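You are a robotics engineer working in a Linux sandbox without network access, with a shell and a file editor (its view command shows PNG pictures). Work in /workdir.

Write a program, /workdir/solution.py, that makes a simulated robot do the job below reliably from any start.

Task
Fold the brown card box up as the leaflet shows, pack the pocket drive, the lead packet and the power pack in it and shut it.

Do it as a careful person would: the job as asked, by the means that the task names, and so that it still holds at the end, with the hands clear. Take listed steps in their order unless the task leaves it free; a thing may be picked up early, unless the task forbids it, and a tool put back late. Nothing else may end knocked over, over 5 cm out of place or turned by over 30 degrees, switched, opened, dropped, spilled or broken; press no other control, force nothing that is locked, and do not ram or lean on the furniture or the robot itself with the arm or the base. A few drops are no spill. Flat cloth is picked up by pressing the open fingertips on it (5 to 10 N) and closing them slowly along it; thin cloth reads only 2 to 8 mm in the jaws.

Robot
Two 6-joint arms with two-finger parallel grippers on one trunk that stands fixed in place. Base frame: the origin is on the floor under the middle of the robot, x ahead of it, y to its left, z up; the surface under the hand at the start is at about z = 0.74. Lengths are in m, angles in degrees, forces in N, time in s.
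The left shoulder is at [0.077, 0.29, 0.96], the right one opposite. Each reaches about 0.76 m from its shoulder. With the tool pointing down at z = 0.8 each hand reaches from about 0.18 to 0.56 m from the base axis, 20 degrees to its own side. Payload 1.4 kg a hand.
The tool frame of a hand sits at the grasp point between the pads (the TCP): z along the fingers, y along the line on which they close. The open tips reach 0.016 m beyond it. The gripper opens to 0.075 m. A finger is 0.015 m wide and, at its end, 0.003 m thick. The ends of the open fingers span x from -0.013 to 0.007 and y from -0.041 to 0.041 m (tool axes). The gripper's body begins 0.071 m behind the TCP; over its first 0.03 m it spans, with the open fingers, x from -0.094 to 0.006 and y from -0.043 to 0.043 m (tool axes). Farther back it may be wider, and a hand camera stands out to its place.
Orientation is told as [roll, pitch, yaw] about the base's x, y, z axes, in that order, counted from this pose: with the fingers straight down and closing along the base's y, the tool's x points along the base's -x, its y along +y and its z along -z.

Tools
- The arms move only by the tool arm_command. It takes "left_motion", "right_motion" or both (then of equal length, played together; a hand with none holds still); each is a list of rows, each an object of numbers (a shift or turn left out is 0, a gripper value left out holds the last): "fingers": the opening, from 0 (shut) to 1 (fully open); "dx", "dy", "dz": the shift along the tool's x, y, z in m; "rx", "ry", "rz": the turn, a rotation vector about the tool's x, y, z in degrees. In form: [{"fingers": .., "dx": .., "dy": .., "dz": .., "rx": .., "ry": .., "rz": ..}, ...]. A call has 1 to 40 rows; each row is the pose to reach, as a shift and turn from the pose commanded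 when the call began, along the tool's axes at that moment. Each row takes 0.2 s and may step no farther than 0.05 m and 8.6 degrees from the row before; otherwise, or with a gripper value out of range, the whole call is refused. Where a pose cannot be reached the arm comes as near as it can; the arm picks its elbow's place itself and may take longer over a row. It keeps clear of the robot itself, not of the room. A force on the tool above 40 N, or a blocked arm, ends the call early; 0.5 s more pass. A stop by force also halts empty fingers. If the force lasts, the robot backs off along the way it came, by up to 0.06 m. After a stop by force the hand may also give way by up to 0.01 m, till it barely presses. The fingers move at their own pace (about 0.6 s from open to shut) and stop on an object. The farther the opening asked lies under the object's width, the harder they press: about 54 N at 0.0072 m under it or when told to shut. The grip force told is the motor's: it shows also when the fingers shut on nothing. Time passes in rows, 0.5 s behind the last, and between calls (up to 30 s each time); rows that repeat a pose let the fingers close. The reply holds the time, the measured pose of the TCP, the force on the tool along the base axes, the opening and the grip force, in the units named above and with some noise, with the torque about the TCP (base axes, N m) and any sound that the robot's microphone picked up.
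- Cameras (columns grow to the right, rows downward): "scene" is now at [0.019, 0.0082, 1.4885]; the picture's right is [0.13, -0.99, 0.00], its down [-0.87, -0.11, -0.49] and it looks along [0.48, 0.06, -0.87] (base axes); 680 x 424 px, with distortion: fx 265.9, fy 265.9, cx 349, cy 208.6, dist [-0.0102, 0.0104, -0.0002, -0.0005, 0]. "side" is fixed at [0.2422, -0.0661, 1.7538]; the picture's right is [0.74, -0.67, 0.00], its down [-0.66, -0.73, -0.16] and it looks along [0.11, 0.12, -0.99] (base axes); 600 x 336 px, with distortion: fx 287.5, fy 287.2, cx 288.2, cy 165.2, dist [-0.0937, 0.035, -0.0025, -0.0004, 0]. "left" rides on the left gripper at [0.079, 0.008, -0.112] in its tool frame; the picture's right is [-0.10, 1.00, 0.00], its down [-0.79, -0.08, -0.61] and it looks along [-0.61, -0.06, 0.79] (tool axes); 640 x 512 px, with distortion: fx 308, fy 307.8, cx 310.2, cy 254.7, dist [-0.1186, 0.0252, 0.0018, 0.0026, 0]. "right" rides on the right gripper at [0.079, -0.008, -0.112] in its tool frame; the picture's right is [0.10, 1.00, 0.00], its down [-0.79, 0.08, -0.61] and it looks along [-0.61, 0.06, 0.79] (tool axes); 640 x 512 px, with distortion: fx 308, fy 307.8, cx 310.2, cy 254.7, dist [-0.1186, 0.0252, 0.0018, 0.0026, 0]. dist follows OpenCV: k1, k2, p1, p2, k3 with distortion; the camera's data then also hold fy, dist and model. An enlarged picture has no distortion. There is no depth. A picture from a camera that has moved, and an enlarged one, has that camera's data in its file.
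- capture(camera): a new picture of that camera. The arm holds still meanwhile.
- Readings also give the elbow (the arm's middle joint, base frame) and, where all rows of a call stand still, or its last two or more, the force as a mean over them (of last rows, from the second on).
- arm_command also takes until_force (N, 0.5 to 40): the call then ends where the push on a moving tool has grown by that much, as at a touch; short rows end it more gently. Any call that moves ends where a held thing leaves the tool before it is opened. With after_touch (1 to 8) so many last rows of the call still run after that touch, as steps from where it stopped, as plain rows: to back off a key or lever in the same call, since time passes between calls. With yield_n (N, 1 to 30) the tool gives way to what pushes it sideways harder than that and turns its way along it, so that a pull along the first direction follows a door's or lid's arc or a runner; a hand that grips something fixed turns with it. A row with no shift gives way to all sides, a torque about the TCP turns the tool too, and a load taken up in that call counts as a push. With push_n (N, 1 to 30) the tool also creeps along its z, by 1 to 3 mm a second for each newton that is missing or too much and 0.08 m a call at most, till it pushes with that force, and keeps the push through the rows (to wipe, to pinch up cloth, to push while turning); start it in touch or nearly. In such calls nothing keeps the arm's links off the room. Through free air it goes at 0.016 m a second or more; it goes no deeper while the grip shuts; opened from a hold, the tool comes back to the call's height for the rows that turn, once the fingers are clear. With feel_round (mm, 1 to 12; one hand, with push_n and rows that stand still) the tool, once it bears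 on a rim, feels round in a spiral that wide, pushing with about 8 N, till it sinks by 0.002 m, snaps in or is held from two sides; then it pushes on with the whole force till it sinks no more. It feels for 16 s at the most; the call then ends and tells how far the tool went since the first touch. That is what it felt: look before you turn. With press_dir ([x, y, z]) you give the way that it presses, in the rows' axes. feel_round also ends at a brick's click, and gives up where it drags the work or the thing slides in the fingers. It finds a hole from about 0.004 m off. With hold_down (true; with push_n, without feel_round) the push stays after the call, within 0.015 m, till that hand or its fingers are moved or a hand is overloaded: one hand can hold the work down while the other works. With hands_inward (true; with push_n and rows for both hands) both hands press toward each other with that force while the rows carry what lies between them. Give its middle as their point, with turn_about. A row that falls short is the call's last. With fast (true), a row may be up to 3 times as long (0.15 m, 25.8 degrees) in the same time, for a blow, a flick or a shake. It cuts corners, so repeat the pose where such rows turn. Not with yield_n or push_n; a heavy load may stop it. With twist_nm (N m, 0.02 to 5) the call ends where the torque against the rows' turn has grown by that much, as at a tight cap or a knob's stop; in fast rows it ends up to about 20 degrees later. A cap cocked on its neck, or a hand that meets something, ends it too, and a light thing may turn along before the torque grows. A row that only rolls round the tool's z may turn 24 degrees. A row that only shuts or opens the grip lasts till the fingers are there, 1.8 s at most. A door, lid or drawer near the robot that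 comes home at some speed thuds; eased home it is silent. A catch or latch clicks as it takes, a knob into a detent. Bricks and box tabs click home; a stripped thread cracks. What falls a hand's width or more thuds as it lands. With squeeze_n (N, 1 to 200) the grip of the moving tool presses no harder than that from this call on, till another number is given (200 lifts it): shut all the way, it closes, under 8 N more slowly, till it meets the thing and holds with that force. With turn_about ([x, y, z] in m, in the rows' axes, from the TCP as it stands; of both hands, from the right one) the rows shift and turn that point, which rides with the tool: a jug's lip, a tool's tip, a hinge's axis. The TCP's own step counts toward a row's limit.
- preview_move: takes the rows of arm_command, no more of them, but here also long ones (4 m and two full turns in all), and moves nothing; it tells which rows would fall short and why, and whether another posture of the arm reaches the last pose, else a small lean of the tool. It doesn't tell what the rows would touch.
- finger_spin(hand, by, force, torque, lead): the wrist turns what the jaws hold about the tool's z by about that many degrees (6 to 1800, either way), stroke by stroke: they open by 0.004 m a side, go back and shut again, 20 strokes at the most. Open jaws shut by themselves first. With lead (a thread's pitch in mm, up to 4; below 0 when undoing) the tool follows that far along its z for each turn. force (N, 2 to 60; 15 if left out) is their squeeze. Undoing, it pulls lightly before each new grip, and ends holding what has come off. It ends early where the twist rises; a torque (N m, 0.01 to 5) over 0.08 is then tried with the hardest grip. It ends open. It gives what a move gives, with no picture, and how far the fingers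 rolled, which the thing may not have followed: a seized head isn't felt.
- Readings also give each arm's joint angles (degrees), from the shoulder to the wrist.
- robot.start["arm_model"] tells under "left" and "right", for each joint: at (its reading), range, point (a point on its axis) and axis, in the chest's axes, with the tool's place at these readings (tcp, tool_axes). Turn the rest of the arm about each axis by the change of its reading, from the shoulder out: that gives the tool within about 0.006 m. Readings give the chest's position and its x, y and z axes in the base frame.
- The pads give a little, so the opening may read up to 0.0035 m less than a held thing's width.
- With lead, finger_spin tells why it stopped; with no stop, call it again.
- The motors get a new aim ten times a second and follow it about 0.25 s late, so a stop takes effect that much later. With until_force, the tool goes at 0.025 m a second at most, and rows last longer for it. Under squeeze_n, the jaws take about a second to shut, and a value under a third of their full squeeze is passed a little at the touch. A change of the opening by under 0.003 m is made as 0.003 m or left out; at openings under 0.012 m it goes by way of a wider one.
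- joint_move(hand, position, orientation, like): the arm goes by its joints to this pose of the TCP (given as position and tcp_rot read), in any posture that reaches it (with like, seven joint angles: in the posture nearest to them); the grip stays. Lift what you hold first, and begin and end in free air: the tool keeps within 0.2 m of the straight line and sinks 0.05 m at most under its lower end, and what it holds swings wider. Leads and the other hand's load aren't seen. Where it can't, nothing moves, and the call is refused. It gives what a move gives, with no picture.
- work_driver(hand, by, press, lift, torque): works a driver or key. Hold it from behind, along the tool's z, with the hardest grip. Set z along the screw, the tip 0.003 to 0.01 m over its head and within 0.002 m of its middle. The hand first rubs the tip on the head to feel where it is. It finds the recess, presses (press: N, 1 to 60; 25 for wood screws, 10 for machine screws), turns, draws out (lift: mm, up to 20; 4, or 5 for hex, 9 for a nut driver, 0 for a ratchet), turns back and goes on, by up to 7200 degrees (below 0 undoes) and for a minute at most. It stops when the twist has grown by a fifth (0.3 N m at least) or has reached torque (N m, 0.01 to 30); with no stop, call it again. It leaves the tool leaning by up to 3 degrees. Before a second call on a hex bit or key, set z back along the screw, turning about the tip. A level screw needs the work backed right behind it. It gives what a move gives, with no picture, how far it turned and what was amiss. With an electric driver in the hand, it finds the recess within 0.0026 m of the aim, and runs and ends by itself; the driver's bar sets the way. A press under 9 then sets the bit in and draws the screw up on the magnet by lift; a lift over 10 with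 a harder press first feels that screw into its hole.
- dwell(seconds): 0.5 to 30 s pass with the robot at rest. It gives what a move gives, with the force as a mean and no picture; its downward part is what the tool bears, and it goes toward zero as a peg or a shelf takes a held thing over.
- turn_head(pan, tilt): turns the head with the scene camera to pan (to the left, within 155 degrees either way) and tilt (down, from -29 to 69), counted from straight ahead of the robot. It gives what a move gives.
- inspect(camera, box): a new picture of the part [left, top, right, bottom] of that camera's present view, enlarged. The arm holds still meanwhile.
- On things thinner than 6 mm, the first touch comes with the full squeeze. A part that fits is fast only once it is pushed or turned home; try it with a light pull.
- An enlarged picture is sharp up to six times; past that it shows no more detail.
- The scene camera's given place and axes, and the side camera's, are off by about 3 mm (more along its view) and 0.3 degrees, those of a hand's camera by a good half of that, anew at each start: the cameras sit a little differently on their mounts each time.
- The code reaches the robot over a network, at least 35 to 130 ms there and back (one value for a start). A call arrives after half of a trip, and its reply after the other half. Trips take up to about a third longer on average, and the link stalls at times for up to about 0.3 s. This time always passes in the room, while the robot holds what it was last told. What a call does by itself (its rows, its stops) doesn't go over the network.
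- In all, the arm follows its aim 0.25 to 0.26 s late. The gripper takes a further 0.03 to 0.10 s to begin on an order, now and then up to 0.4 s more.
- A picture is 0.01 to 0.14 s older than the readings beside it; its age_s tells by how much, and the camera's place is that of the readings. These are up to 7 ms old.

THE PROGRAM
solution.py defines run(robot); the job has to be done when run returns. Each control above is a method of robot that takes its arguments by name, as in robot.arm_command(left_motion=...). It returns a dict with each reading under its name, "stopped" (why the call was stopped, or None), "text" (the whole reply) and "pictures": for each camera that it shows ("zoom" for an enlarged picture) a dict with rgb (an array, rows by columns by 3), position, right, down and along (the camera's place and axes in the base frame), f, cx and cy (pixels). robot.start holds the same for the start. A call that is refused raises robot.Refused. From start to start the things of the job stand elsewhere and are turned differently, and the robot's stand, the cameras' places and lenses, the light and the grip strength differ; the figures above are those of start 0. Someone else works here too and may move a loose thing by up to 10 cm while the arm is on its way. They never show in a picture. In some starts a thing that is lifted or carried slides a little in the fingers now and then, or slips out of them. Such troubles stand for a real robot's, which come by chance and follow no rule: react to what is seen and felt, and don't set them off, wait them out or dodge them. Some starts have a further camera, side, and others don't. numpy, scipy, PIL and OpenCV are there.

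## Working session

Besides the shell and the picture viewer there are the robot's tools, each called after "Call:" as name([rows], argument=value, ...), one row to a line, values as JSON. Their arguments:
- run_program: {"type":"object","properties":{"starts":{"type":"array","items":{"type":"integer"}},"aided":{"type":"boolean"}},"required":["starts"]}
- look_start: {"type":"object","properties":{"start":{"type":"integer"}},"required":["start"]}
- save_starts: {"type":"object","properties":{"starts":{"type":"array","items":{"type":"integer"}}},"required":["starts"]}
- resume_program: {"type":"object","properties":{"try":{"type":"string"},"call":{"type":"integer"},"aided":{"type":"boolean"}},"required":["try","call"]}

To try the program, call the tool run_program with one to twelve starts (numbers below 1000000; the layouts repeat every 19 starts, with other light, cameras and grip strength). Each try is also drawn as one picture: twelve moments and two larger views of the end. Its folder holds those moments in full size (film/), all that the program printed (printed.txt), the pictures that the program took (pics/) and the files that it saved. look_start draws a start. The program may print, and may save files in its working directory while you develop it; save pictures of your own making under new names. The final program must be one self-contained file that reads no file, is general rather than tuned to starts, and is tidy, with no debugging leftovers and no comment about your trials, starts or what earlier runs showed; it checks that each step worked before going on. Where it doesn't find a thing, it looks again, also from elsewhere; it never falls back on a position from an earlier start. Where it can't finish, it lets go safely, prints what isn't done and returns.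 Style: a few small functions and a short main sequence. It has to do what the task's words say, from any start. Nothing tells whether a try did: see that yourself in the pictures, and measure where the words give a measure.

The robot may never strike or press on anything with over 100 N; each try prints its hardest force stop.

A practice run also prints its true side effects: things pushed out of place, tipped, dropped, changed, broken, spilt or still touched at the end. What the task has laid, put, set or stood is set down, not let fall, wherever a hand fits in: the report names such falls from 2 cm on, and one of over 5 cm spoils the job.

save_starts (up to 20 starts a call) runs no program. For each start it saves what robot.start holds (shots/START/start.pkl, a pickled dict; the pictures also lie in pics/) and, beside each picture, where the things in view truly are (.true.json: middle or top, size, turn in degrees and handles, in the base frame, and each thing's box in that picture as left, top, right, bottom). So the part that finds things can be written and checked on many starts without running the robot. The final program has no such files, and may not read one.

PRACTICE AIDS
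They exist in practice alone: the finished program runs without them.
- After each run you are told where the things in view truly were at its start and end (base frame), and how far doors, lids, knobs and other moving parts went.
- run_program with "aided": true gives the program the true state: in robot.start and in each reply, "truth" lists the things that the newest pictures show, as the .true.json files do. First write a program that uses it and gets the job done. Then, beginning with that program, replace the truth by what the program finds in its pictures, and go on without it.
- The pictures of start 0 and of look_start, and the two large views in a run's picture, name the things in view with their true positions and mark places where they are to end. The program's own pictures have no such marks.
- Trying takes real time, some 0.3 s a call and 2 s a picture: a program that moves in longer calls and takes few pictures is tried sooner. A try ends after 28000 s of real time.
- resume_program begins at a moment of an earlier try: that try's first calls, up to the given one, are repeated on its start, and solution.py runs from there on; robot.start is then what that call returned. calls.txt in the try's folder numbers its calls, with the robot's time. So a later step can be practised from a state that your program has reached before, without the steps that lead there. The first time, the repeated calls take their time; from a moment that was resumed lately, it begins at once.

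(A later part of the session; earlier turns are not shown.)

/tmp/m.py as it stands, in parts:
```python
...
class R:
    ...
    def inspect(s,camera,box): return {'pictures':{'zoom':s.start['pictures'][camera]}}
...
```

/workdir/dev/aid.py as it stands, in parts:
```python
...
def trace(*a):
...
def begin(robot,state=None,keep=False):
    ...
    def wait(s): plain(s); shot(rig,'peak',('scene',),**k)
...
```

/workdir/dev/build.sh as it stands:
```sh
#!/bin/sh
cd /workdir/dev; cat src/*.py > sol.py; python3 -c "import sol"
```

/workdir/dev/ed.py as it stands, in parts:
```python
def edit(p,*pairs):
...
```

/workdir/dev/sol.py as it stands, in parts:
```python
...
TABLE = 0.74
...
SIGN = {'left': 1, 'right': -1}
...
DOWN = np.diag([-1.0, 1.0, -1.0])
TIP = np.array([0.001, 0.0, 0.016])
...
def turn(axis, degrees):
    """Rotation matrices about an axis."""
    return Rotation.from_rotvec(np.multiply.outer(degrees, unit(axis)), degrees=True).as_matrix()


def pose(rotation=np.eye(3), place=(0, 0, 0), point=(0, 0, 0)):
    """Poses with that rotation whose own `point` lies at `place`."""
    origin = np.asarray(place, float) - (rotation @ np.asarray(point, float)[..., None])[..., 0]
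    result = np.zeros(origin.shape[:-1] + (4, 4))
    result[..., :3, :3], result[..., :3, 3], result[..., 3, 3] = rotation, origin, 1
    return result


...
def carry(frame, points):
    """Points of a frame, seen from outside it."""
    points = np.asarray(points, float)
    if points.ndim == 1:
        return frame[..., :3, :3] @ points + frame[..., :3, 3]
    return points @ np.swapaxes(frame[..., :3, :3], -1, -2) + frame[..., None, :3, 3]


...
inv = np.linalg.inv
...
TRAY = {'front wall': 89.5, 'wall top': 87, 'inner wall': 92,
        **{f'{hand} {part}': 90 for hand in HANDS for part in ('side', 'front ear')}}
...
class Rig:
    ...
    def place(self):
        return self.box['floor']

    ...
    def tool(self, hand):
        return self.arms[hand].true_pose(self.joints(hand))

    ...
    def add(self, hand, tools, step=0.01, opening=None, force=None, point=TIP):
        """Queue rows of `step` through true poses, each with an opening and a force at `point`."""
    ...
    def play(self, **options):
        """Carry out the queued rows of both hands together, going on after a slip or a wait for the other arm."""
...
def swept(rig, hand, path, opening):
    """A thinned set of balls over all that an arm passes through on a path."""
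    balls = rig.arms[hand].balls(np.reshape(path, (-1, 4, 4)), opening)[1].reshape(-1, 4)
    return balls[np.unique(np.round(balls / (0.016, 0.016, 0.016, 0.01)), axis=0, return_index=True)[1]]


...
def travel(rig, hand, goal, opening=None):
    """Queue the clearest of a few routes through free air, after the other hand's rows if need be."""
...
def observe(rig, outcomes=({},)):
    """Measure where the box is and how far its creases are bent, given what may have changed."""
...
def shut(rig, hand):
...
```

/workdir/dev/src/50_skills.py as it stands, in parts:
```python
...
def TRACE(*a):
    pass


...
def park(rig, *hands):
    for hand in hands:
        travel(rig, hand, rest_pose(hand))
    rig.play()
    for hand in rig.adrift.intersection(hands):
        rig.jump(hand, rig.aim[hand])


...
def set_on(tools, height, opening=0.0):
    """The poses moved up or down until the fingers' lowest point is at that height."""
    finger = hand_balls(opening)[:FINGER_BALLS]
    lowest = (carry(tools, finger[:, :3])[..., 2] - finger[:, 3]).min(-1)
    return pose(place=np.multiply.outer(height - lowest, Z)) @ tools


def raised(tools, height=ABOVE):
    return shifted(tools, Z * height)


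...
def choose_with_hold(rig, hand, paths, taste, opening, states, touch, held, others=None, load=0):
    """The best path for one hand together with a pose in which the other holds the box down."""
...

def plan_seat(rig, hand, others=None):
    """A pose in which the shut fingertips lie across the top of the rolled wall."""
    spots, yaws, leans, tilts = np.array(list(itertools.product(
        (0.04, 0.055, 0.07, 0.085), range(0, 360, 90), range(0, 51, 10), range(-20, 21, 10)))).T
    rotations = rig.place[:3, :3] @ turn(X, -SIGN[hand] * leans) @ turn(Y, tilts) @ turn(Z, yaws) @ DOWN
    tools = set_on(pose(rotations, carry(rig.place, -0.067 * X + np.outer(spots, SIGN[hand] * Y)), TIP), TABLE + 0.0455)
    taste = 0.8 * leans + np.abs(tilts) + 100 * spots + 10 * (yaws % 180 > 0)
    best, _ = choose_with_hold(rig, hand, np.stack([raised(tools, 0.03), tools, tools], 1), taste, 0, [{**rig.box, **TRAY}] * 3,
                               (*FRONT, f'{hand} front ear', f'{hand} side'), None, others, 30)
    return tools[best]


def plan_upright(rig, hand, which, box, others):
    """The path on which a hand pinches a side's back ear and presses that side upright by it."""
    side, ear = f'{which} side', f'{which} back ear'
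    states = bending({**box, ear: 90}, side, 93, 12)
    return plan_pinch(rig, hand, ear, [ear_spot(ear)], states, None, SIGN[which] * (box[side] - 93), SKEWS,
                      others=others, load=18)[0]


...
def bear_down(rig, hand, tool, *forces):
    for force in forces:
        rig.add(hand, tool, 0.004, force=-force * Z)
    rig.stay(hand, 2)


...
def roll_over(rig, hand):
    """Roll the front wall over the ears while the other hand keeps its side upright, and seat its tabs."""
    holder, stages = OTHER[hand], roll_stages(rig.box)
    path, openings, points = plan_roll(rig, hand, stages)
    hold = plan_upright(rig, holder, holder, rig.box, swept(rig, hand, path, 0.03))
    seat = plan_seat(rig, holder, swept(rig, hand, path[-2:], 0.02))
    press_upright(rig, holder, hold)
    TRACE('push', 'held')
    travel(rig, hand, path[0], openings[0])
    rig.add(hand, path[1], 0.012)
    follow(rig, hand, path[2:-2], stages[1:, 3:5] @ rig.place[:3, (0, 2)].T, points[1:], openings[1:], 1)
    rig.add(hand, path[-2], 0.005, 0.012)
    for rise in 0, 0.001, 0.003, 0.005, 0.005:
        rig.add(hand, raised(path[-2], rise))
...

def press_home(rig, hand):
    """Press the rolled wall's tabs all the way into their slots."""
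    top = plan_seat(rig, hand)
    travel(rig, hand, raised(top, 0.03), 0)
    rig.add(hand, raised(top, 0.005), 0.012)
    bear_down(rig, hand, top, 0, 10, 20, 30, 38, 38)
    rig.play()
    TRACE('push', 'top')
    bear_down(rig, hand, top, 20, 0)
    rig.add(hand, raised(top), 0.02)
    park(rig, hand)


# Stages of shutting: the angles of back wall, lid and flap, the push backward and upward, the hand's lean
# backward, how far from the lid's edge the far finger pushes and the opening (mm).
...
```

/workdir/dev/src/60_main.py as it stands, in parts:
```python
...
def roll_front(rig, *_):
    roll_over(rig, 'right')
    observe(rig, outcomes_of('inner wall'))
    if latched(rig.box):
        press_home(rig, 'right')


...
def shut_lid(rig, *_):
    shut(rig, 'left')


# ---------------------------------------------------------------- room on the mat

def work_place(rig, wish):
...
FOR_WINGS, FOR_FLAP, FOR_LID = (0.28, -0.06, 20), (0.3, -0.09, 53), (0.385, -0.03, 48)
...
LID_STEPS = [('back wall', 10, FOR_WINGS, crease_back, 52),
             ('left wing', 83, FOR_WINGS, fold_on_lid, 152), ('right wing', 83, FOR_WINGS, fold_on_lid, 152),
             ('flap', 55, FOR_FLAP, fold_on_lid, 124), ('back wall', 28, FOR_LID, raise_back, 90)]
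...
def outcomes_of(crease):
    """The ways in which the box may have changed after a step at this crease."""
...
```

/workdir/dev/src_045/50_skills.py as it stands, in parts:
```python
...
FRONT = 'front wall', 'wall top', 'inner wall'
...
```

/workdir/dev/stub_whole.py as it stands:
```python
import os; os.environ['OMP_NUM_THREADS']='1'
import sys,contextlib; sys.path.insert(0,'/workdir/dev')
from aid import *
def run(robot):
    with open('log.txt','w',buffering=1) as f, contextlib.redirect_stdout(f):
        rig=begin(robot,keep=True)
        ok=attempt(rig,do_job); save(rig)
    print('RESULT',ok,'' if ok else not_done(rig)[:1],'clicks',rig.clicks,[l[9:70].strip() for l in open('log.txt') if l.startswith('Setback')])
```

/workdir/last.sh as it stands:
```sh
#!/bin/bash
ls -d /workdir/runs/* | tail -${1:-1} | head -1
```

View /tmp/a.png

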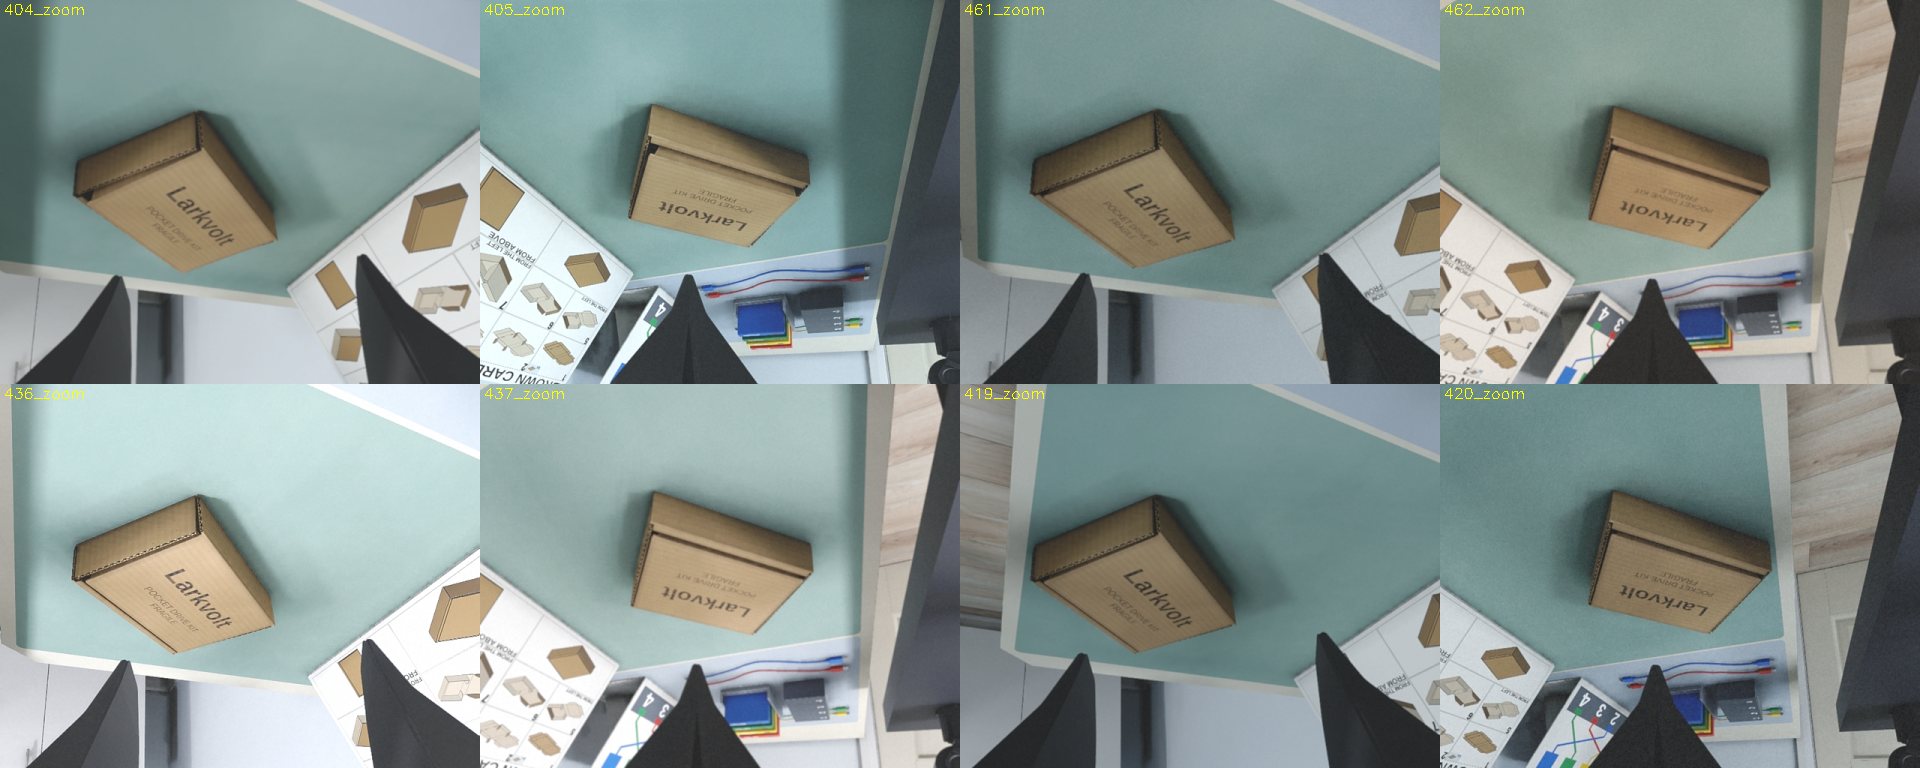

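```bash
cd /workdir; cat > /tmp/e1.py <<'EOF'
import sys
sys.path.insert(0,'dev'); from ed import edit
edit('50_skills.py',
(("def plan_seat(","def plan_upright("),'''def plan_seat(rig, hand, x, spots, others=None):
    """A pose in which the shut fingertips lie lengthwise on the box's top, at this x and toward the hand's side."""
    spots, yaws, leans, tilts = np.array(list(itertools.product(spots, range(0, 360, 90), range(0, 51, 10), range(-20, 21, 10)))).T
    rotations = rig.place[:3, :3] @ turn(X, -SIGN[hand] * leans) @ turn(Y, tilts) @ turn(Z, yaws) @ DOWN
    tools = set_on(pose(rotations, carry(rig.place, x * X + np.outer(spots, SIGN[hand] * Y)), TIP), TABLE + 0.0455)
    taste = 0.8 * leans + np.abs(tilts) + 100 * spots + 10 * (yaws % 180 > 0)
    best, _ = choose_with_hold(rig, hand, np.stack([raised(tools, 0.03), tools, tools], 1), taste, 0, [{**rig.box, **TRAY}] * 3,
                               (*FRONT, f'{hand} front ear', f'{hand} side', 'lid', 'flap'), None, others, 30)
    return tools[best]


'''),
("seat = plan_seat(rig, holder, swept(","seat = plan_seat(rig, holder, -0.067, (0.04, 0.055, 0.07, 0.085), swept("),
(("def press_home(","# Stages of shutting"),'''def press_home(rig, hand, x, force):
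    """Press straight down on the box's top."""
    top = plan_seat(rig, hand, x, (0, 0.02, 0.04))
    travel(rig, hand, raised(top, 0.03), 0)
    rig.add(hand, raised(top, 0.005), 0.008)
    bear_down(rig, hand, top, *np.linspace(0, force, 5), force)
    rig.play()
    TRACE('push', 'top')
    bear_down(rig, hand, top, force / 2, 0)
    rig.add(hand, [raised(top, 0.01), raised(top)], 0.02)
    park(rig, hand)


'''))
edit('60_main.py',("press_home(rig, 'right')","press_home(rig, 'right', -0.067, 38)"))
EOF
python /tmp/e1.py; sh dev/build.sh; cat > solution.py <<'EOF'
import os; os.environ['OMP_NUM_THREADS']='1'
import sys; sys.path.insert(0,'/workdir/dev')
from aid import *
@logged
def run(robot):
    rig=begin(robot,'/workdir/runs/068_start40/state_358.pkl',keep=True)
    def lid(tag):
        r=rig.robot.inspect(camera='scene',box=[300,120,440,210]); rig.n+=1
        cv2.imwrite(f'shot_{rig.n:03d}_{tag}.png',r['pictures']['zoom']['rgb'][:,:,::-1])
        print(tag,[(t['name'][15:],t.get('now'),t['centre'][2]) for t in r['truth'] if any(w in t['name'] for w in('lid','back wall','wall top'))],rig.reading['right_contact_force'],carry(inv(rig.place)@rig.tool('right'),TIP)*1e3)
    def tr(*a):
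        trace(*a)
        if a[0]=='push': lid('down')
    sol.TRACE=tr
    lid('start')
    for f in 6,12,20:
        press_home(rig,'right',-0.045,f); lid(f'after{f}'); observe(rig)
    rig.wait(30); lid('later')
EOF
```

```text
(no output)
```

Call:
resume_program(try="068_start40", call=358, aided=true)

```text
start 40: the program ran to its end; ended at 889 s after 24 calls; force stops 0; side effects: none; picture: runs/073_start40/film.png
truly, at the start (base frame, m): brown card box middle [0.31, -0.031, 0.741], turned -88.0 degrees; pocket drive middle [0.456, -0.272, 0.748], turned -26.0 degrees; brown card box inside top [0.312, -0.031, 0.743], turned -88.0 degrees; lead packet middle [0.261, -0.271, 0.751], turned -156.0 degrees; power pack middle [0.306, 0.197, 0.753], turned 28.0 degrees; brown card box left side middle [0.307, 0.087, 0.741], turned to 0.0 degrees (shut 90.0, open 0.0); brown card box right side middle [0.314, -0.149, 0.741], turned to 0.0 degrees (shut 90.0, open 0.0); brown card box left front ear middle [0.209, 0.084, 0.741], turned to -0.0 degrees (shut 90.0, open 0.0); brown card box front wall middle [0.214, -0.034, 0.741], turned to -0.0 degrees (shut 90.0, open 0.0); brown card box wall top middle [0.19, -0.034, 0.741], turned to -0.0 degrees (shut 90.0, open 0.0); brown card box right back ear middle [0.409, -0.146, 0.741], turned to 0.0 degrees (shut 90.0, open 0.0); brown card box inner wall middle [0.165, -0.035, 0.741], turned to 0.0 degrees (shut 90.0, open 0.0); brown card box right front ear middle [0.216, -0.152, 0.741], turned to -0.0 degrees (shut 90.0, open 0.0); brown card box left back ear middle [0.402, 0.09, 0.741], turned to 0.0 degrees (shut 90.0, open 0.0); brown card box back wall middle [0.406, -0.028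, 0.741], turned to -0.0 degrees (shut 90.0, open 0.0); brown card box right lid wing middle [0.502, -0.134, 0.741], turned to 0.0 degrees (shut 90.0, open 0.0)
truly, at the end (base frame, m): brown card box middle [0.385, -0.045, 0.741], turned -41.0 degrees; pocket drive middle [0.429, -0.07, 0.751], turned 50.0 degrees; brown card box inside top [0.386, -0.043, 0.743], turned -41.0 degrees; lead packet middle [0.351, 0.001, 0.754], turned -131.0 degrees; power pack middle [0.384, -0.036, 0.756], turned 50.0 degrees; blue usb lead middle [0.355, 0.265, 0.743]; red usb lead middle [0.355, 0.307, 0.743]; blue usb plug middle [0.2, 0.278, 0.744], turned -90.0 degrees; brown card box wall top middle [0.338, -0.098, 0.785], turned to 81.7 degrees (shut 90.0, open 0.0); red usb plug middle [0.2, 0.32, 0.744], turned -90.0 degrees; brown card box right front ear middle [0.391, -0.144, 0.763], turned to 89.5 degrees (shut 90.0, open 0.0); usb hub middle [0.273, 0.45, 0.764], turned -90.0 degrees; brown card box front wall middle [0.336, -0.101, 0.763], turned to 89.4 degrees (shut 90.0, open 0.0); brown card box inner wall middle [0.341, -0.095, 0.764], turned to 97.2 degrees (shut 90.0, open 0.0); drive bank middle [0.412, 0.45, 0.785], turned -90.0 degrees; brown card box lid flap middle [0.344, -0.092, 0.761], turned to 84.1 degrees (shut 90.0, open 0.0)
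truly, parts that move: brown card box left side turns from 90 (shut) to 0 (open) degrees: 0 at the start, -9.7 to 92.2 on the way, 89.6 at the end; brown card box right side turns from 90 (shut) to 0 (open) degrees: 0 at the start, 0 to 145.8 on the way, 89.8 at the end; brown card box left front ear turns from 90 (shut) to 0 (open) degrees: -0 at the start, -0 to 153.9 on the way, 89.5 at the end; brown card box front wall turns from 90 (shut) to 0 (open) degrees: -0 at the start, -0 to 90.5 on the way, 89.4 at the end; brown card box wall top turns from 90 (shut) to 0 (open) degrees: -0 at the start, -1.5 to 84.8 on the way, 81.7 at the end; brown card box right back ear turns from 90 (shut) to 0 (open) degrees: 0 at the start, -27.2 to 149.7 on the way, 90.1 at the end; brown card box inner wall turns from 90 (shut) to 0 (open) degrees: 0 at the start, 0 to 110.3 on the way, 97.2 at the end; brown card box right front ear turns from 90 (shut) to 0 (open) degrees: -0 at the start, -27.2 to 135.3 on the way, 89.5 at the end
```

```bash
cd /workdir; cat $(./last.sh)/log.txt | cut -c1-330
```

```text
start [('wall top', 81.8, 0.785), ('lid flap', 89.4, 0.779)] [0.8, 0.0, 0.2] [-218.9  -87.6  275.6]
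  plan r fw 0 up 0,0 cam -100,0 tip -45,0,45 | False
down [('wall top', 81.7, 0.785), ('lid flap', 86.1, 0.766), ('lid', 93.5, 0.784), ('right lid wing', 90.0, 0.768), ('left lid wing', 88.7, 0.768)] [-2.2, -2.7, 1.0] [-44.7   0.1  43.3]
after6 [('wall top', 81.7, 0.785), ('lid flap', 86.0, 0.766)] [-1.9, 1.6, -1.4] [-219.3  -88.5  276.8]
366 SEEN 0.81 bw=86 flap=86 fw=90 iw=92 lbe=89 lfe=90 ls=90 lw=93 lid=94 rbe=82 rfe=90 rs=90 rw=93 wt=87 at [384.8 -50.6] 48.4 TRUE wt=82 iw=97
  plan r fw 0 up 0,0 cam -100,0 tip -45,0,45 | False
down [('wall top', 81.7, 0.785), ('lid flap', 84.1, 0.761), ('lid', 95.4, 0.781), ('left lid wing', 88.7, 0.765), ('right lid wing', 90.0, 0.765)] [1.7, 2.4, 1.3] [-41.5  -0.5  38.8]
after12 [('wall top', 81.7, 0.785), ('lid flap', 84.1, 0.761)] [1.3, -0.9, -0.1] [-219.8  -88.   275.8]
373 SEEN 0.80 bw=86 flap=84 fw=90 iw=92 lbe=88 lfe=90 ls=90 lw=94 lid=96 rbe=82 rfe=90 rs=90 rw=94 wt=87 at [384.5 -50.6] 48.4 TRUE wt=82 iw=97
  plan r fw 0 up 0,0 cam -100,0 tip -45,0,45 | False
down [('wall top', 81.7, 0.785), ('lid flap', 84.1, 0.761), ('lid', 95.5, 0.781), ('right lid wing', 90.0, 0.765), ('left lid wing', 88.7, 0.765)] [1.4, 0.6, 7.4] [-36.8  -1.2  38.5]
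after20 [('wall top', 81.7, 0.785), ('lid flap', 84.1, 0.761)] [1.1, -0.3, 0.0] [-220.1  -89.   273.7]
380 SEEN 0.82 bw=86 flap=82 fw=90 iw=92 lbe=82 lfe=90 ls=90 lw=94 lid=96 rbe=83 rfe=90 rs=90 rw=94 wt=87 at [384.6 -50.4] 48.4 TRUE wt=82 iw=97
later [('wall top', 81.7, 0.785), ('lid flap', 84.1, 0.761)] [0.0, -0.8, 0.2] [-220.3  -88.6  273.8]
```

```bash
cd /workdir; for s in 40 41 42 43 45 46; do echo "== $s"; grep -A3 "STEP .* wing\|STEP flap\|STEP back wall raise" runs/068_start$s/log.txt | grep "SEEN\|STEP\|Setback" | sed 's/ fw=90 iw=92//; s/ lbe=[0-9]* lfe=90 ls=90//; s/ rbe=[0-9]* rfe=90 rs=90//; s/ wt=87//' | cut -c1-120 | grep SEEN | tail -5; done
```

```text
== 40
224 SEEN 0.83 bw=16 flap=3 lw=91 rw=3 at [290.6 -84.6] 21.7 TRUE wt=82 iw=97
229 SEEN 0.78 bw=16 flap=4 lw=92 rw=3 at [258.  -82.4] 19.8 TRUE wt=82
243 SEEN 0.76 bw=6 lw=92 rw=88 at [ 299.4 -140.9] 53.1 TRUE wt=82 iw=97
257 SEEN 0.82 bw=8 flap=72 lw=93 rw=88 at [384.2 -50.5] 48.2 TRUE wt=82 lw=89 iw=97
== 41
251 SEEN 0.87 bw=15 at [ 352.3 -102.6] 7.4 TRUE wt=83 iw=96
269 SEEN 0.90 bw=12 flap=3 lw=91 rw=83 at [ 350.2 -102.6] 7.6 TRUE wt=83 iw=96
274 SEEN 0.79 bw=12 lw=90 rw=80 at [ 351.2 -163. ] 52.0 TRUE wt=83 iw=96
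288 SEEN 0.84 bw=14 flap=67 lw=90 rw=81 at [ 383.1 -101.2] 47.7 TRUE wt=83 iw=96
== 42
254 SEEN 0.80 bw=19 at [281.8 -80.7] 7.4
268 SEEN 0.80 bw=18 flap=4 lw=95 rw=3 at [257.9 -79.3] 19.0 TRUE lw=88
291 SEEN 0.80 bw=7 flap=5 lw=91 rw=92 at [257.8 -79.3] 19.2
296 SEEN 0.78 bw=6 flap=3 lw=91 lid=3 rw=90 at [ 301.5 -107.9] 52.2 TRUE lw=88
310 SEEN 0.83 bw=8 flap=71 lw=92 rw=91 at [382.8 -50. ] 47.8 TRUE lw=88
== 43
253 SEEN 0.87 bw=14 flap=6 lw=94 lid=4 rw=3 at [291.5 -83.1] 21.7 TRUE wt=84 iw=95
258 SEEN 0.88 bw=14 flap=6 lw=94 lid=3 rw=3 at [281.6 -55.5] 20.2 TRUE lw=91 wt=84 iw=95
272 SEEN 0.83 bw=15 lw=94 rw=86 at [ 299.7 -107.2] 52.6 TRUE wt=84 iw=95 lw=91
286 SEEN 0.84 bw=13 flap=65 lw=95 lid=4 rw=86 at [384.7 -48.5] 47.9 TRUE lw=91 wt=84 iw=95
== 45
243 SEEN 0.88 bw=17 flap=5 lw=101 rw=4 at [308.5 -91.7] 23.0
252 SEEN 0.88 bw=18 lw=99 rw=89 at [306.2 -90.6] 22.8
257 SEEN 0.83 bw=19 lw=97 rw=87 at [ 302.3 -112.5] 52.8 TRUE lw=93
271 SEEN 0.83 bw=18 flap=73 lw=97 rw=87 at [384.9 -52.3] 48.3 TRUE lw=93
== 46
234 SEEN 0.84 bw=16 flap=3 lw=93 rw=4 at [289.2 -40.2] 21.7 TRUE lw=89
239 SEEN 0.83 bw=16 flap=4 lw=93 rw=4 at [280.3 -14.2] 19.8 TRUE lw=89
253 SEEN 0.82 bw=17 lw=93 rw=90 at [300.8 -67.1] 53.0 TRUE lw=89
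267 SEEN 0.87 bw=15 flap=70 lw=93 rw=90 at [381.  -12.4] 47.6 TRUE lw=89 flap=75
```

```bash
cd /workdir; cat > /tmp/e1.py <<'EOF'
import sys
sys.path.insert(0,'dev'); from ed import edit
edit('60_main.py',
("""    shut(rig, 'left')
""","""    shut(rig, 'left')
    observe(rig, outcomes_of('lid'))
    if rig.box['lid'] > 80:
        press_home(rig, 'right', -0.045, 6)
"""),
("('left wing', 83, FOR_WINGS, fold_on_lid, 152), ('right wing', 83, FOR_WINGS, fold_on_lid, 152),",
 "('left wing', 85, FOR_WINGS, fold_on_lid, 153), ('right wing', 84, FOR_WINGS, fold_on_lid, 157),"))
EOF
python /tmp/e1.py; sh dev/build.sh; cat dev/whole.py
```

```text
import sys; sys.path.insert(0,'/workdir/dev')
from mock import *
import io,contextlib
REST={('pry_ear',HANDLE):15,('crease_side','right side'):23,('crease_front','front wall'):20,('crease_top','wall top'):33,('crease_back','back wall'):16,('raise_back','back wall'):38}
def whole(s,verbose=False):
    rig=faked(s); out=[]; t0=time.time()
    rig.mat=MATS.get(s,rig.mat); fence_mat(rig,*rig.mat)
    def tr(*a):
        if a[0]=='plan' and not isinstance(a[1],Rehearsal):
            out.append(f'{a[2][0]}:{SH(a[3])}={a[4]:.0f}')
            if verbose: trace(*a)
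        if a[0]=='route' and a[2]>0.7: out.append(f'!{a[1][0]}{a[2]:.1f}')
        if a[0]=='bring': out.append(f'>[{a[2][0]:.0f},{a[2][1]:.0f},{a[3]:.0f}]#{a[1]}')
    sol.TRACE=tr; sol.observe=lambda *a:1; sol.find_things=lambda *a:1; sol.look_down=lambda *a:np.eye(4); sol.TRAY=TRAY; sol.holds=lambda *a:True
    def step(rig,wish,action,crease,*angle):
        plain(rig,wish,action,crease,*angle)
        if not angle: return
        angle=angle[0]
        rig.box={**rig.box,crease:REST.get((action.__name__,crease),0.62*(angle-10))}
        if action is roll_front: rig.box.update({**EARS,'left side':89.5,'right side':89.5,**TRAY})
        if action is crease_top: rig.box['front wall']=15
        if action is shut_lid: rig.box.update({'lid':90,'back wall':90})
    def att(rig,action,*a):
        try: action(rig,*a); return True
        except Setback as e:
            if action is move_thing and len(a[1])>1: out.append('(noroom)'); return False
            raise
    def fol(rig,hand,path,forces,points=TIP,openings=None,stride=3):
        rig.add(hand,path,0.008,openings); rig.play()
    sol.follow=fol; sol.seat_tabs=lambda rig,hand,seat:(travel(rig,OTHER[hand],raised(seat,0.03),0),rig.add(OTHER[hand],seat),rig.play()); sol.take_step=step; sol.attempt=att
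    try:
        make_room(rig); work_through(rig,TRAY_STEPS); work_through(rig,LID_STEPS)
        for n in SLOTS: pack(rig,n)
        work_through(rig,SHUT_STEPS); res='OK'
    except Setback as e: res='FAIL '+str(e)
    print(s,res,np.array(rig.mat)*1e3,f'sim {rig.robot.t:.0f} cpu {time.time()-t0:.0f}',' '.join(out),flush=True)
    return rig
plain=sol.take_step
try: MATS=pickle.load(open('/workdir/dev/mats.pkl','rb'))
except Exception: MATS={}
if __name__=='__main__':
    for s in map(int,sys.argv[1].split(',')): whole(s,len(sys.argv)>2)
    import resource; print('rss',resource.getrusage(resource.RUSAGE_SELF).ru_maxrss/1e3)
```

```bash
cd /workdir; sed -i 's/sol.seat_tabs=lambda rig,hand,seat:(\(.*\),rig.play()); sol.take_step/sol.seat_tabs=lambda rig,hand,grip,seat:(\1,rig.play(),True)[-1]; sol.take_step/' dev/whole.py; export OMP_NUM_THREADS=1; (python dev/whole.py 9,12 & python dev/whole.py 10,15; wait) 2>&1 | cut -c1-900
```

```text
10 OK [ 223.9  748.  -302.   200. ] sim 618 cpu 68 r:lp=39 l:pp=0 r:pd=1 l:lbe=3 l:lbe=33 l:lbe=49 r:rs=44 r:rbe=28 r:rfe=33 l:lbe=43 l:lfe=21 >[385,-66,53]#1 l:lbe=5 l:lbe=48 r:iw=44 >[385,-66,40]#5 l:lbe=1 r:fw=29 l:lbe=16 l:fw=63 r:fw=0 >[284,-80,20]#1 l:ls=0 r:rs=36 l:lw=87 >[284,-50,7]#10 l:ls=0 r:rw=84 >[300,-110,53]#1 r:rs=0 l:flap=53 >[385,-50,48]#1 r:ls=0 l:lid=16 r:lp=17 r:pd=13 l:pp=29 l:lid=43
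9 OK [ 156.   643.9 -345.   151. ] sim 638 cpu 81 r:lp=13 l:pp=7 r:pd=3 l:lbe=0 l:lbe=31 l:lbe=39 r:rs=41 r:rbe=24 >[336,-87,4]#2 l:lbe=1 r:rfe=41 l:lbe=36 l:lfe=49 >[331,-137,40]#4 r:lbe=1 l:lbe=53 >[381,-137,53]#1 l:lbe=1 r:iw=47 >[356,-107,40]#4 l:lbe=1 r:fw=52 l:lbe=16 l:fw=57 r:fw=0 >[280,-99,20]#1 l:ls=0 r:rs=33 >[280,-99,7]#7 l:ls=0 l:lw=72 r:rw=90 >[300,-129,53]#1 r:rs=0 l:flap=53 >[385,-99,48]#1 r:rs=0 l:lid=19 r:lp=17 r:pd=13 r:pp=41 l:lid=43
12 OK [ 140.8  645.  -199.   297. ] sim 618 cpu 88 r:lp=20 l:pp=0 r:pd=8 l:lbe=0 l:lbe=26 >[337,44,4]#2 l:lbe=1 l:lbe=29 r:rs=40 r:rbe=29 r:rfe=42 l:lbe=41 l:lfe=43 >[332,24,40]#5 l:lbe=1 l:lbe=60 >[382,24,53]#1 l:lbe=1 r:iw=39 r:fw=6 l:lbe=34 l:fw=61 r:fw=0 >[280,-40,20]#1 l:ls=0 r:rs=42 l:lw=78 >[255,-10,20]#12 r:rs=0 r:rw=91 >[300,-70,53]#1 r:rs=0 l:flap=53 >[385,-10,48]#1 l:ls=0 l:lid=19 r:lp=21 r:pd=13 l:pp=23 l:lid=37
rss 205.08
15 OK [ 138.8  639.  -136.   346. ] sim 629 cpu 110 l:pp=19 r:lp=21 r:pd=3 l:lbe=0 l:lbe=26 >[331,95,4]#2 l:lbe=1 l:lbe=30 r:rs=40 r:rbe=36 r:rfe=44 l:lbe=40 l:lfe=49 >[326,45,40]#10 l:lbe=1 l:lbe=78 >[376,75,53]#1 l:lbe=1 r:iw=44 r:fw=0 l:lbe=34 l:fw=46 !r0.7 r:fw=0 >[280,-18,33]#1 l:rs=0 r:rs=38 l:lw=82 >[255,12,33]#16 l:rs=0 r:rw=106 >[275,-18,53]#4 l:rs=0 l:flap=58 >[385,42,48]#1 r:rs=10 l:lid=19 r:lp=21 r:pd=13 l:pp=23 l:lid=35
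rss 204.944
```

```bash
cd /workdir; cp dev/stub_whole.py solution.py
```

```text
(no output)
```

Call:
run_program(starts=[47,48,49,50,51,52,53,54,55,56,58], aided=true)

```text
start 47: the program ran to its end; ended at 796 s after 300 calls; force stops 0; side effects: none; picture: runs/074_start47/film.png
truly, at the start (base frame, m): brown card box middle [0.342, -0.055, 0.741], turned -105.0 degrees; pocket drive middle [0.334, -0.317, 0.748], turned -153.0 degrees; brown card box inside top [0.344, -0.055, 0.743], turned -105.0 degrees; lead packet middle [0.471, -0.325, 0.751], turned 11.0 degrees; power pack middle [0.466, 0.149, 0.753], turned -114.0 degrees; brown card box left front ear middle [0.279, 0.085, 0.741], turned to -0.0 degrees (shut 90.0, open 0.0); brown card box front wall middle [0.25, -0.03, 0.741], turned to -0.0 degrees (shut 90.0, open 0.0); brown card box wall top middle [0.226, -0.023, 0.741], turned to -0.0 degrees (shut 90.0, open 0.0); brown card box inner wall middle [0.202, -0.017, 0.741], turned to 0.0 degrees (shut 90.0, open 0.0); brown card box right side middle [0.311, -0.169, 0.741], turned to 0.0 degrees (shut 90.0, open 0.0); brown card box left side middle [0.374, 0.059, 0.741], turned to 0.0 degrees (shut 90.0, open 0.0); brown card box right back ear middle [0.403, -0.194, 0.741], turned to 0.0 degrees (shut 90.0, open 0.0); brown card box right front ear middle [0.217, -0.143, 0.741], turned to -0.0 degrees (shut 90.0, open 0.0); blue usb plug middle [0.2, 0.228, 0.744], turned -90.0 degrees; blue usb lead middle [0.355, 0.215, 0.743]; brown card box right lid wing middle [0.496, -0.209, 0.741], turned to 0.0 degrees (shut 90.0, open 0.0)
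truly, at the end (base frame, m): brown card box middle [0.257, -0.075, 0.741], turned -70.0 degrees; pocket drive middle [0.45, -0.347, 0.748], turned -179.0 degrees; brown card box inside top [0.259, -0.075, 0.743], turned -70.0 degrees; lead packet middle [0.566, -0.344, 0.751], turned 2.0 degrees; power pack middle [0.293, 0.147, 0.753], turned -180.0 degrees; brown card box right side middle [0.29, -0.166, 0.763], turned to 89.9 degrees (shut 90.0, open 0.0); red usb lead middle [0.355, 0.257, 0.743]; usb hub middle [0.273, 0.4, 0.764], turned -90.0 degrees; blue usb lead middle [0.355, 0.215, 0.743]; drive bank middle [0.412, 0.4, 0.785], turned -90.0 degrees; red usb plug middle [0.2, 0.27, 0.744], turned -90.0 degrees; brown card box right front ear middle [0.214, -0.165, 0.763], turned to 89.5 degrees (shut 90.0, open 0.0); blue usb plug middle [0.2, 0.228, 0.744], turned -90.0 degrees; brown card box right back ear middle [0.351, -0.118, 0.763], turned to 82.8 degrees (shut 90.0, open 0.0); brown card box wall top middle [0.19, -0.1, 0.785], turned to 86.8 degrees (shut 90.0, open 0.0); brown card box left lid wing middle [0.401, 0.073, 0.774], turned to 93.1 degrees (shut 90.0, open 0.0)
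truly, parts that move: brown card box left front ear turns from 90 (shut) to 0 (open) degrees: -0 at the start, -0 to 157.4 on the way, 89.5 at the end; brown card box front wall turns from 90 (shut) to 0 (open) degrees: -0 at the start, -0 to 90.6 on the way, 89.3 at the end; brown card box wall top turns from 90 (shut) to 0 (open) degrees: -0 at the start, -0 to 88 on the way, 86.8 at the end; brown card box inner wall turns from 90 (shut) to 0 (open) degrees: 0 at the start, 0 to 111.1 on the way, 92.2 at the end; brown card box right side turns from 90 (shut) to 0 (open) degrees: 0 at the start, 0 to 142.4 on the way, 89.9 at the end; brown card box left side turns from 90 (shut) to 0 (open) degrees: 0 at the start, -7.3 to 92.3 on the way, 88.9 at the end; brown card box right back ear turns from 90 (shut) to 0 (open) degrees: 0 at the start, -17.8 to 149.2 on the way, 82.8 at the end; brown card box right front ear turns from 90 (shut) to 0 (open) degrees: -0 at the start, -17.9 to 131.6 on the way, 89.5 at the end
RESULT False ['fold the right wing'] clicks 1 ['the right wing does not stay folded']

start 48: the program ran to its end; ended at 860 s after 378 calls; force stops 0; side effects: none; picture: runs/074_start48/film.png
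truly, at the start (base frame, m): brown card box middle [0.404, -0.036, 0.741], turned -99.0 degrees; pocket drive middle [0.446, -0.271, 0.748], turned 13.0 degrees; brown card box inside top [0.406, -0.036, 0.743], turned -99.0 degrees; lead packet middle [0.593, -0.271, 0.751], turned 115.0 degrees; power pack middle [0.457, 0.172, 0.753], turned 177.0 degrees; brown card box left front ear middle [0.326, 0.096, 0.741], turned to -0.0 degrees (shut 90.0, open 0.0); brown card box left side middle [0.423, 0.081, 0.741], turned to 0.0 degrees (shut 90.0, open 0.0); brown card box front wall middle [0.31, -0.021, 0.741], turned to -0.0 degrees (shut 90.0, open 0.0); brown card box wall top middle [0.285, -0.017, 0.741], turned to -0.0 degrees (shut 90.0, open 0.0); brown card box inner wall middle [0.261, -0.013, 0.741], turned to 0.0 degrees (shut 90.0, open 0.0); blue usb plug middle [0.3, 0.278, 0.744], turned -90.0 degrees; brown card box left back ear middle [0.517, 0.066, 0.741], turned to 0.0 degrees (shut 90.0, open 0.0); blue usb lead middle [0.455, 0.265, 0.743]; red usb plug middle [0.3, 0.32, 0.744], turned -90.0 degrees; brown card box back wall middle [0.499, -0.051, 0.741], turned to -0.0 degrees (shut 90.0, open 0.0); brown card box right front ear middle [0.289, -0.137, 0.741], turned to -0.0 degrees (shut 90.0, open 0.0)
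truly, at the end (base frame, m): brown card box middle [0.384, -0.049, 0.741], turned -42.0 degrees; pocket drive middle [0.427, -0.075, 0.751], turned 47.0 degrees; brown card box inside top [0.385, -0.048, 0.743], turned -42.0 degrees; lead packet middle [0.354, 0.001, 0.754], turned -134.0 degrees; power pack middle [0.382, -0.041, 0.756], turned -132.0 degrees; blue usb plug middle [0.3, 0.278, 0.744], turned -90.0 degrees; red usb plug middle [0.3, 0.32, 0.744], turned -90.0 degrees; brown card box wall top middle [0.336, -0.102, 0.785], turned to 88.4 degrees (shut 90.0, open 0.0); brown card box right front ear middle [0.388, -0.149, 0.763], turned to 89.5 degrees (shut 90.0, open 0.0); brown card box front wall middle [0.334, -0.105, 0.763], turned to 89.3 degrees (shut 90.0, open 0.0); usb hub middle [0.373, 0.45, 0.764], turned -90.0 degrees; brown card box inner wall middle [0.339, -0.099, 0.764], turned to 90.6 degrees (shut 90.0, open 0.0); brown card box lid flap middle [0.342, -0.096, 0.766], turned to 85.9 degrees (shut 90.0, open 0.0); blue usb lead middle [0.455, 0.265, 0.743]; red usb lead middle [0.455, 0.307, 0.743]; brown card box left front ear middle [0.285, -0.055, 0.763], turned to 89.5 degrees (shut 90.0, open 0.0)
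truly, parts that move: brown card box left front ear turns from 90 (shut) to 0 (open) degrees: -0 at the start, -0 to 155.6 on the way, 89.5 at the end; brown card box left side turns from 90 (shut) to 0 (open) degrees: 0 at the start, -5.2 to 92.2 on the way, 89.2 at the end; brown card box front wall turns from 90 (shut) to 0 (open) degrees: -0 at the start, -0 to 90.6 on the way, 89.3 at the end; brown card box wall top turns from 90 (shut) to 0 (open) degrees: -0 at the start, -0 to 88.5 on the way, 88.4 at the end; brown card box inner wall turns from 90 (shut) to 0 (open) degrees: 0 at the start, 0 to 110.7 on the way, 90.6 at the end; brown card box left back ear turns from 90 (shut) to 0 (open) degrees: 0 at the start, 0 to 163 on the way, 90.6 at the end; brown card box back wall turns from 90 (shut) to 0 (open) degrees: -0 at the start, -0 to 90.6 on the way, 90.6 at the end; brown card box right front ear turns from 90 (shut) to 0 (open) degrees: -0 at the start, -15.1 to 137.5 on the way, 89.5 at the end
RESULT True  clicks 1 ['the lead packet has moved']

start 49: the program ran to its end; ended at 875 s after 373 calls; force stops 0; side effects: none; picture: runs/074_start49/film.png
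truly, at the start (base frame, m): brown card box middle [0.336, -0.066, 0.741], turned -71.0 degrees; pocket drive middle [0.392, -0.264, 0.748], turned 155.0 degrees; brown card box inside top [0.338, -0.065, 0.743], turned -71.0 degrees; lead packet middle [0.59, -0.226, 0.751], turned 131.0 degrees; power pack middle [0.328, 0.149, 0.753], turned 16.0 degrees; brown card box right front ear middle [0.282, -0.209, 0.741], turned to -0.0 degrees (shut 90.0, open 0.0); brown card box right side middle [0.375, -0.178, 0.741], turned to 0.0 degrees (shut 90.0, open 0.0); brown card box left side middle [0.298, 0.046, 0.741], turned to 0.0 degrees (shut 90.0, open 0.0); brown card box front wall middle [0.246, -0.097, 0.741], turned to -0.0 degrees (shut 90.0, open 0.0); brown card box wall top middle [0.222, -0.105, 0.741], turned to -0.0 degrees (shut 90.0, open 0.0); brown card box left front ear middle [0.205, 0.014, 0.741], turned to -0.0 degrees (shut 90.0, open 0.0); brown card box right back ear middle [0.464, -0.146, 0.741], turned to 0.0 degrees (shut 90.0, open 0.0); brown card box inner wall middle [0.199, -0.113, 0.741], turned to -0.0 degrees (shut 90.0, open 0.0); brown card box left back ear middle [0.388, 0.077, 0.741], turned to 0.0 degrees (shut 90.0, open 0.0); brown card box back wall middle [0.427, -0.035, 0.741], turned to -0.0 degrees (shut 90.0, open 0.0); blue usb plug middle [0.25, 0.278, 0.744], turned -90.0 degrees
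truly, at the end (base frame, m): brown card box middle [0.385, -0.049, 0.741], turned -42.0 degrees; pocket drive middle [0.429, -0.074, 0.751], turned -130.0 degrees; brown card box inside top [0.386, -0.047, 0.743], turned -42.0 degrees; lead packet middle [0.351, -0.003, 0.754], turned -135.0 degrees; power pack middle [0.384, -0.041, 0.756], turned 47.0 degrees; blue usb plug middle [0.25, 0.278, 0.744], turned -90.0 degrees; red usb plug middle [0.25, 0.32, 0.744], turned -90.0 degrees; brown card box wall top middle [0.338, -0.101, 0.785], turned to 89.2 degrees (shut 90.0, open 0.0); blue usb lead middle [0.405, 0.265, 0.743]; red usb lead middle [0.405, 0.307, 0.743]; brown card box right front ear middle [0.389, -0.148, 0.763], turned to 89.5 degrees (shut 90.0, open 0.0); usb hub middle [0.323, 0.45, 0.764], turned -90.0 degrees; brown card box front wall middle [0.335, -0.104, 0.763], turned to 89.3 degrees (shut 90.0, open 0.0); brown card box inner wall middle [0.34, -0.099, 0.764], turned to 89.9 degrees (shut 90.0, open 0.0); brown card box lid flap middle [0.343, -0.095, 0.766], turned to 86.1 degrees (shut 90.0, open 0.0); drive bank middle [0.462, 0.45, 0.785], turned -90.0 degrees
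truly, parts that move: brown card box right front ear turns from 90 (shut) to 0 (open) degrees: -0 at the start, -16 to 133.4 on the way, 89.5 at the end; brown card box right side turns from 90 (shut) to 0 (open) degrees: 0 at the start, 0 to 141.8 on the way, 90 at the end; brown card box left side turns from 90 (shut) to 0 (open) degrees: 0 at the start, -12.1 to 92.3 on the way, 89.2 at the end; brown card box front wall turns from 90 (shut) to 0 (open) degrees: -0 at the start, -0 to 90.6 on the way, 89.3 at the end; brown card box wall top turns from 90 (shut) to 0 (open) degrees: -0 at the start, -0 to 90.6 on the way, 89.2 at the end; brown card box left front ear turns from 90 (shut) to 0 (open) degrees: -0 at the start, -0 to 156.7 on the way, 89.5 at the end; brown card box right back ear turns from 90 (shut) to 0 (open) degrees: 0 at the start, -16 to 150.2 on the way, 90.1 at the end; brown card box inner wall turns from 90 (shut) to 0 (open) degrees: -0 at the start, -0 to 110 on the way, 89.9 at the end
RESULT True  clicks 1 []

start 50: the program ran to its end; ended at 922 s after 399 calls; force stops 1, the hardest at 42 N; side effects: none; picture: runs/074_start50/film.png
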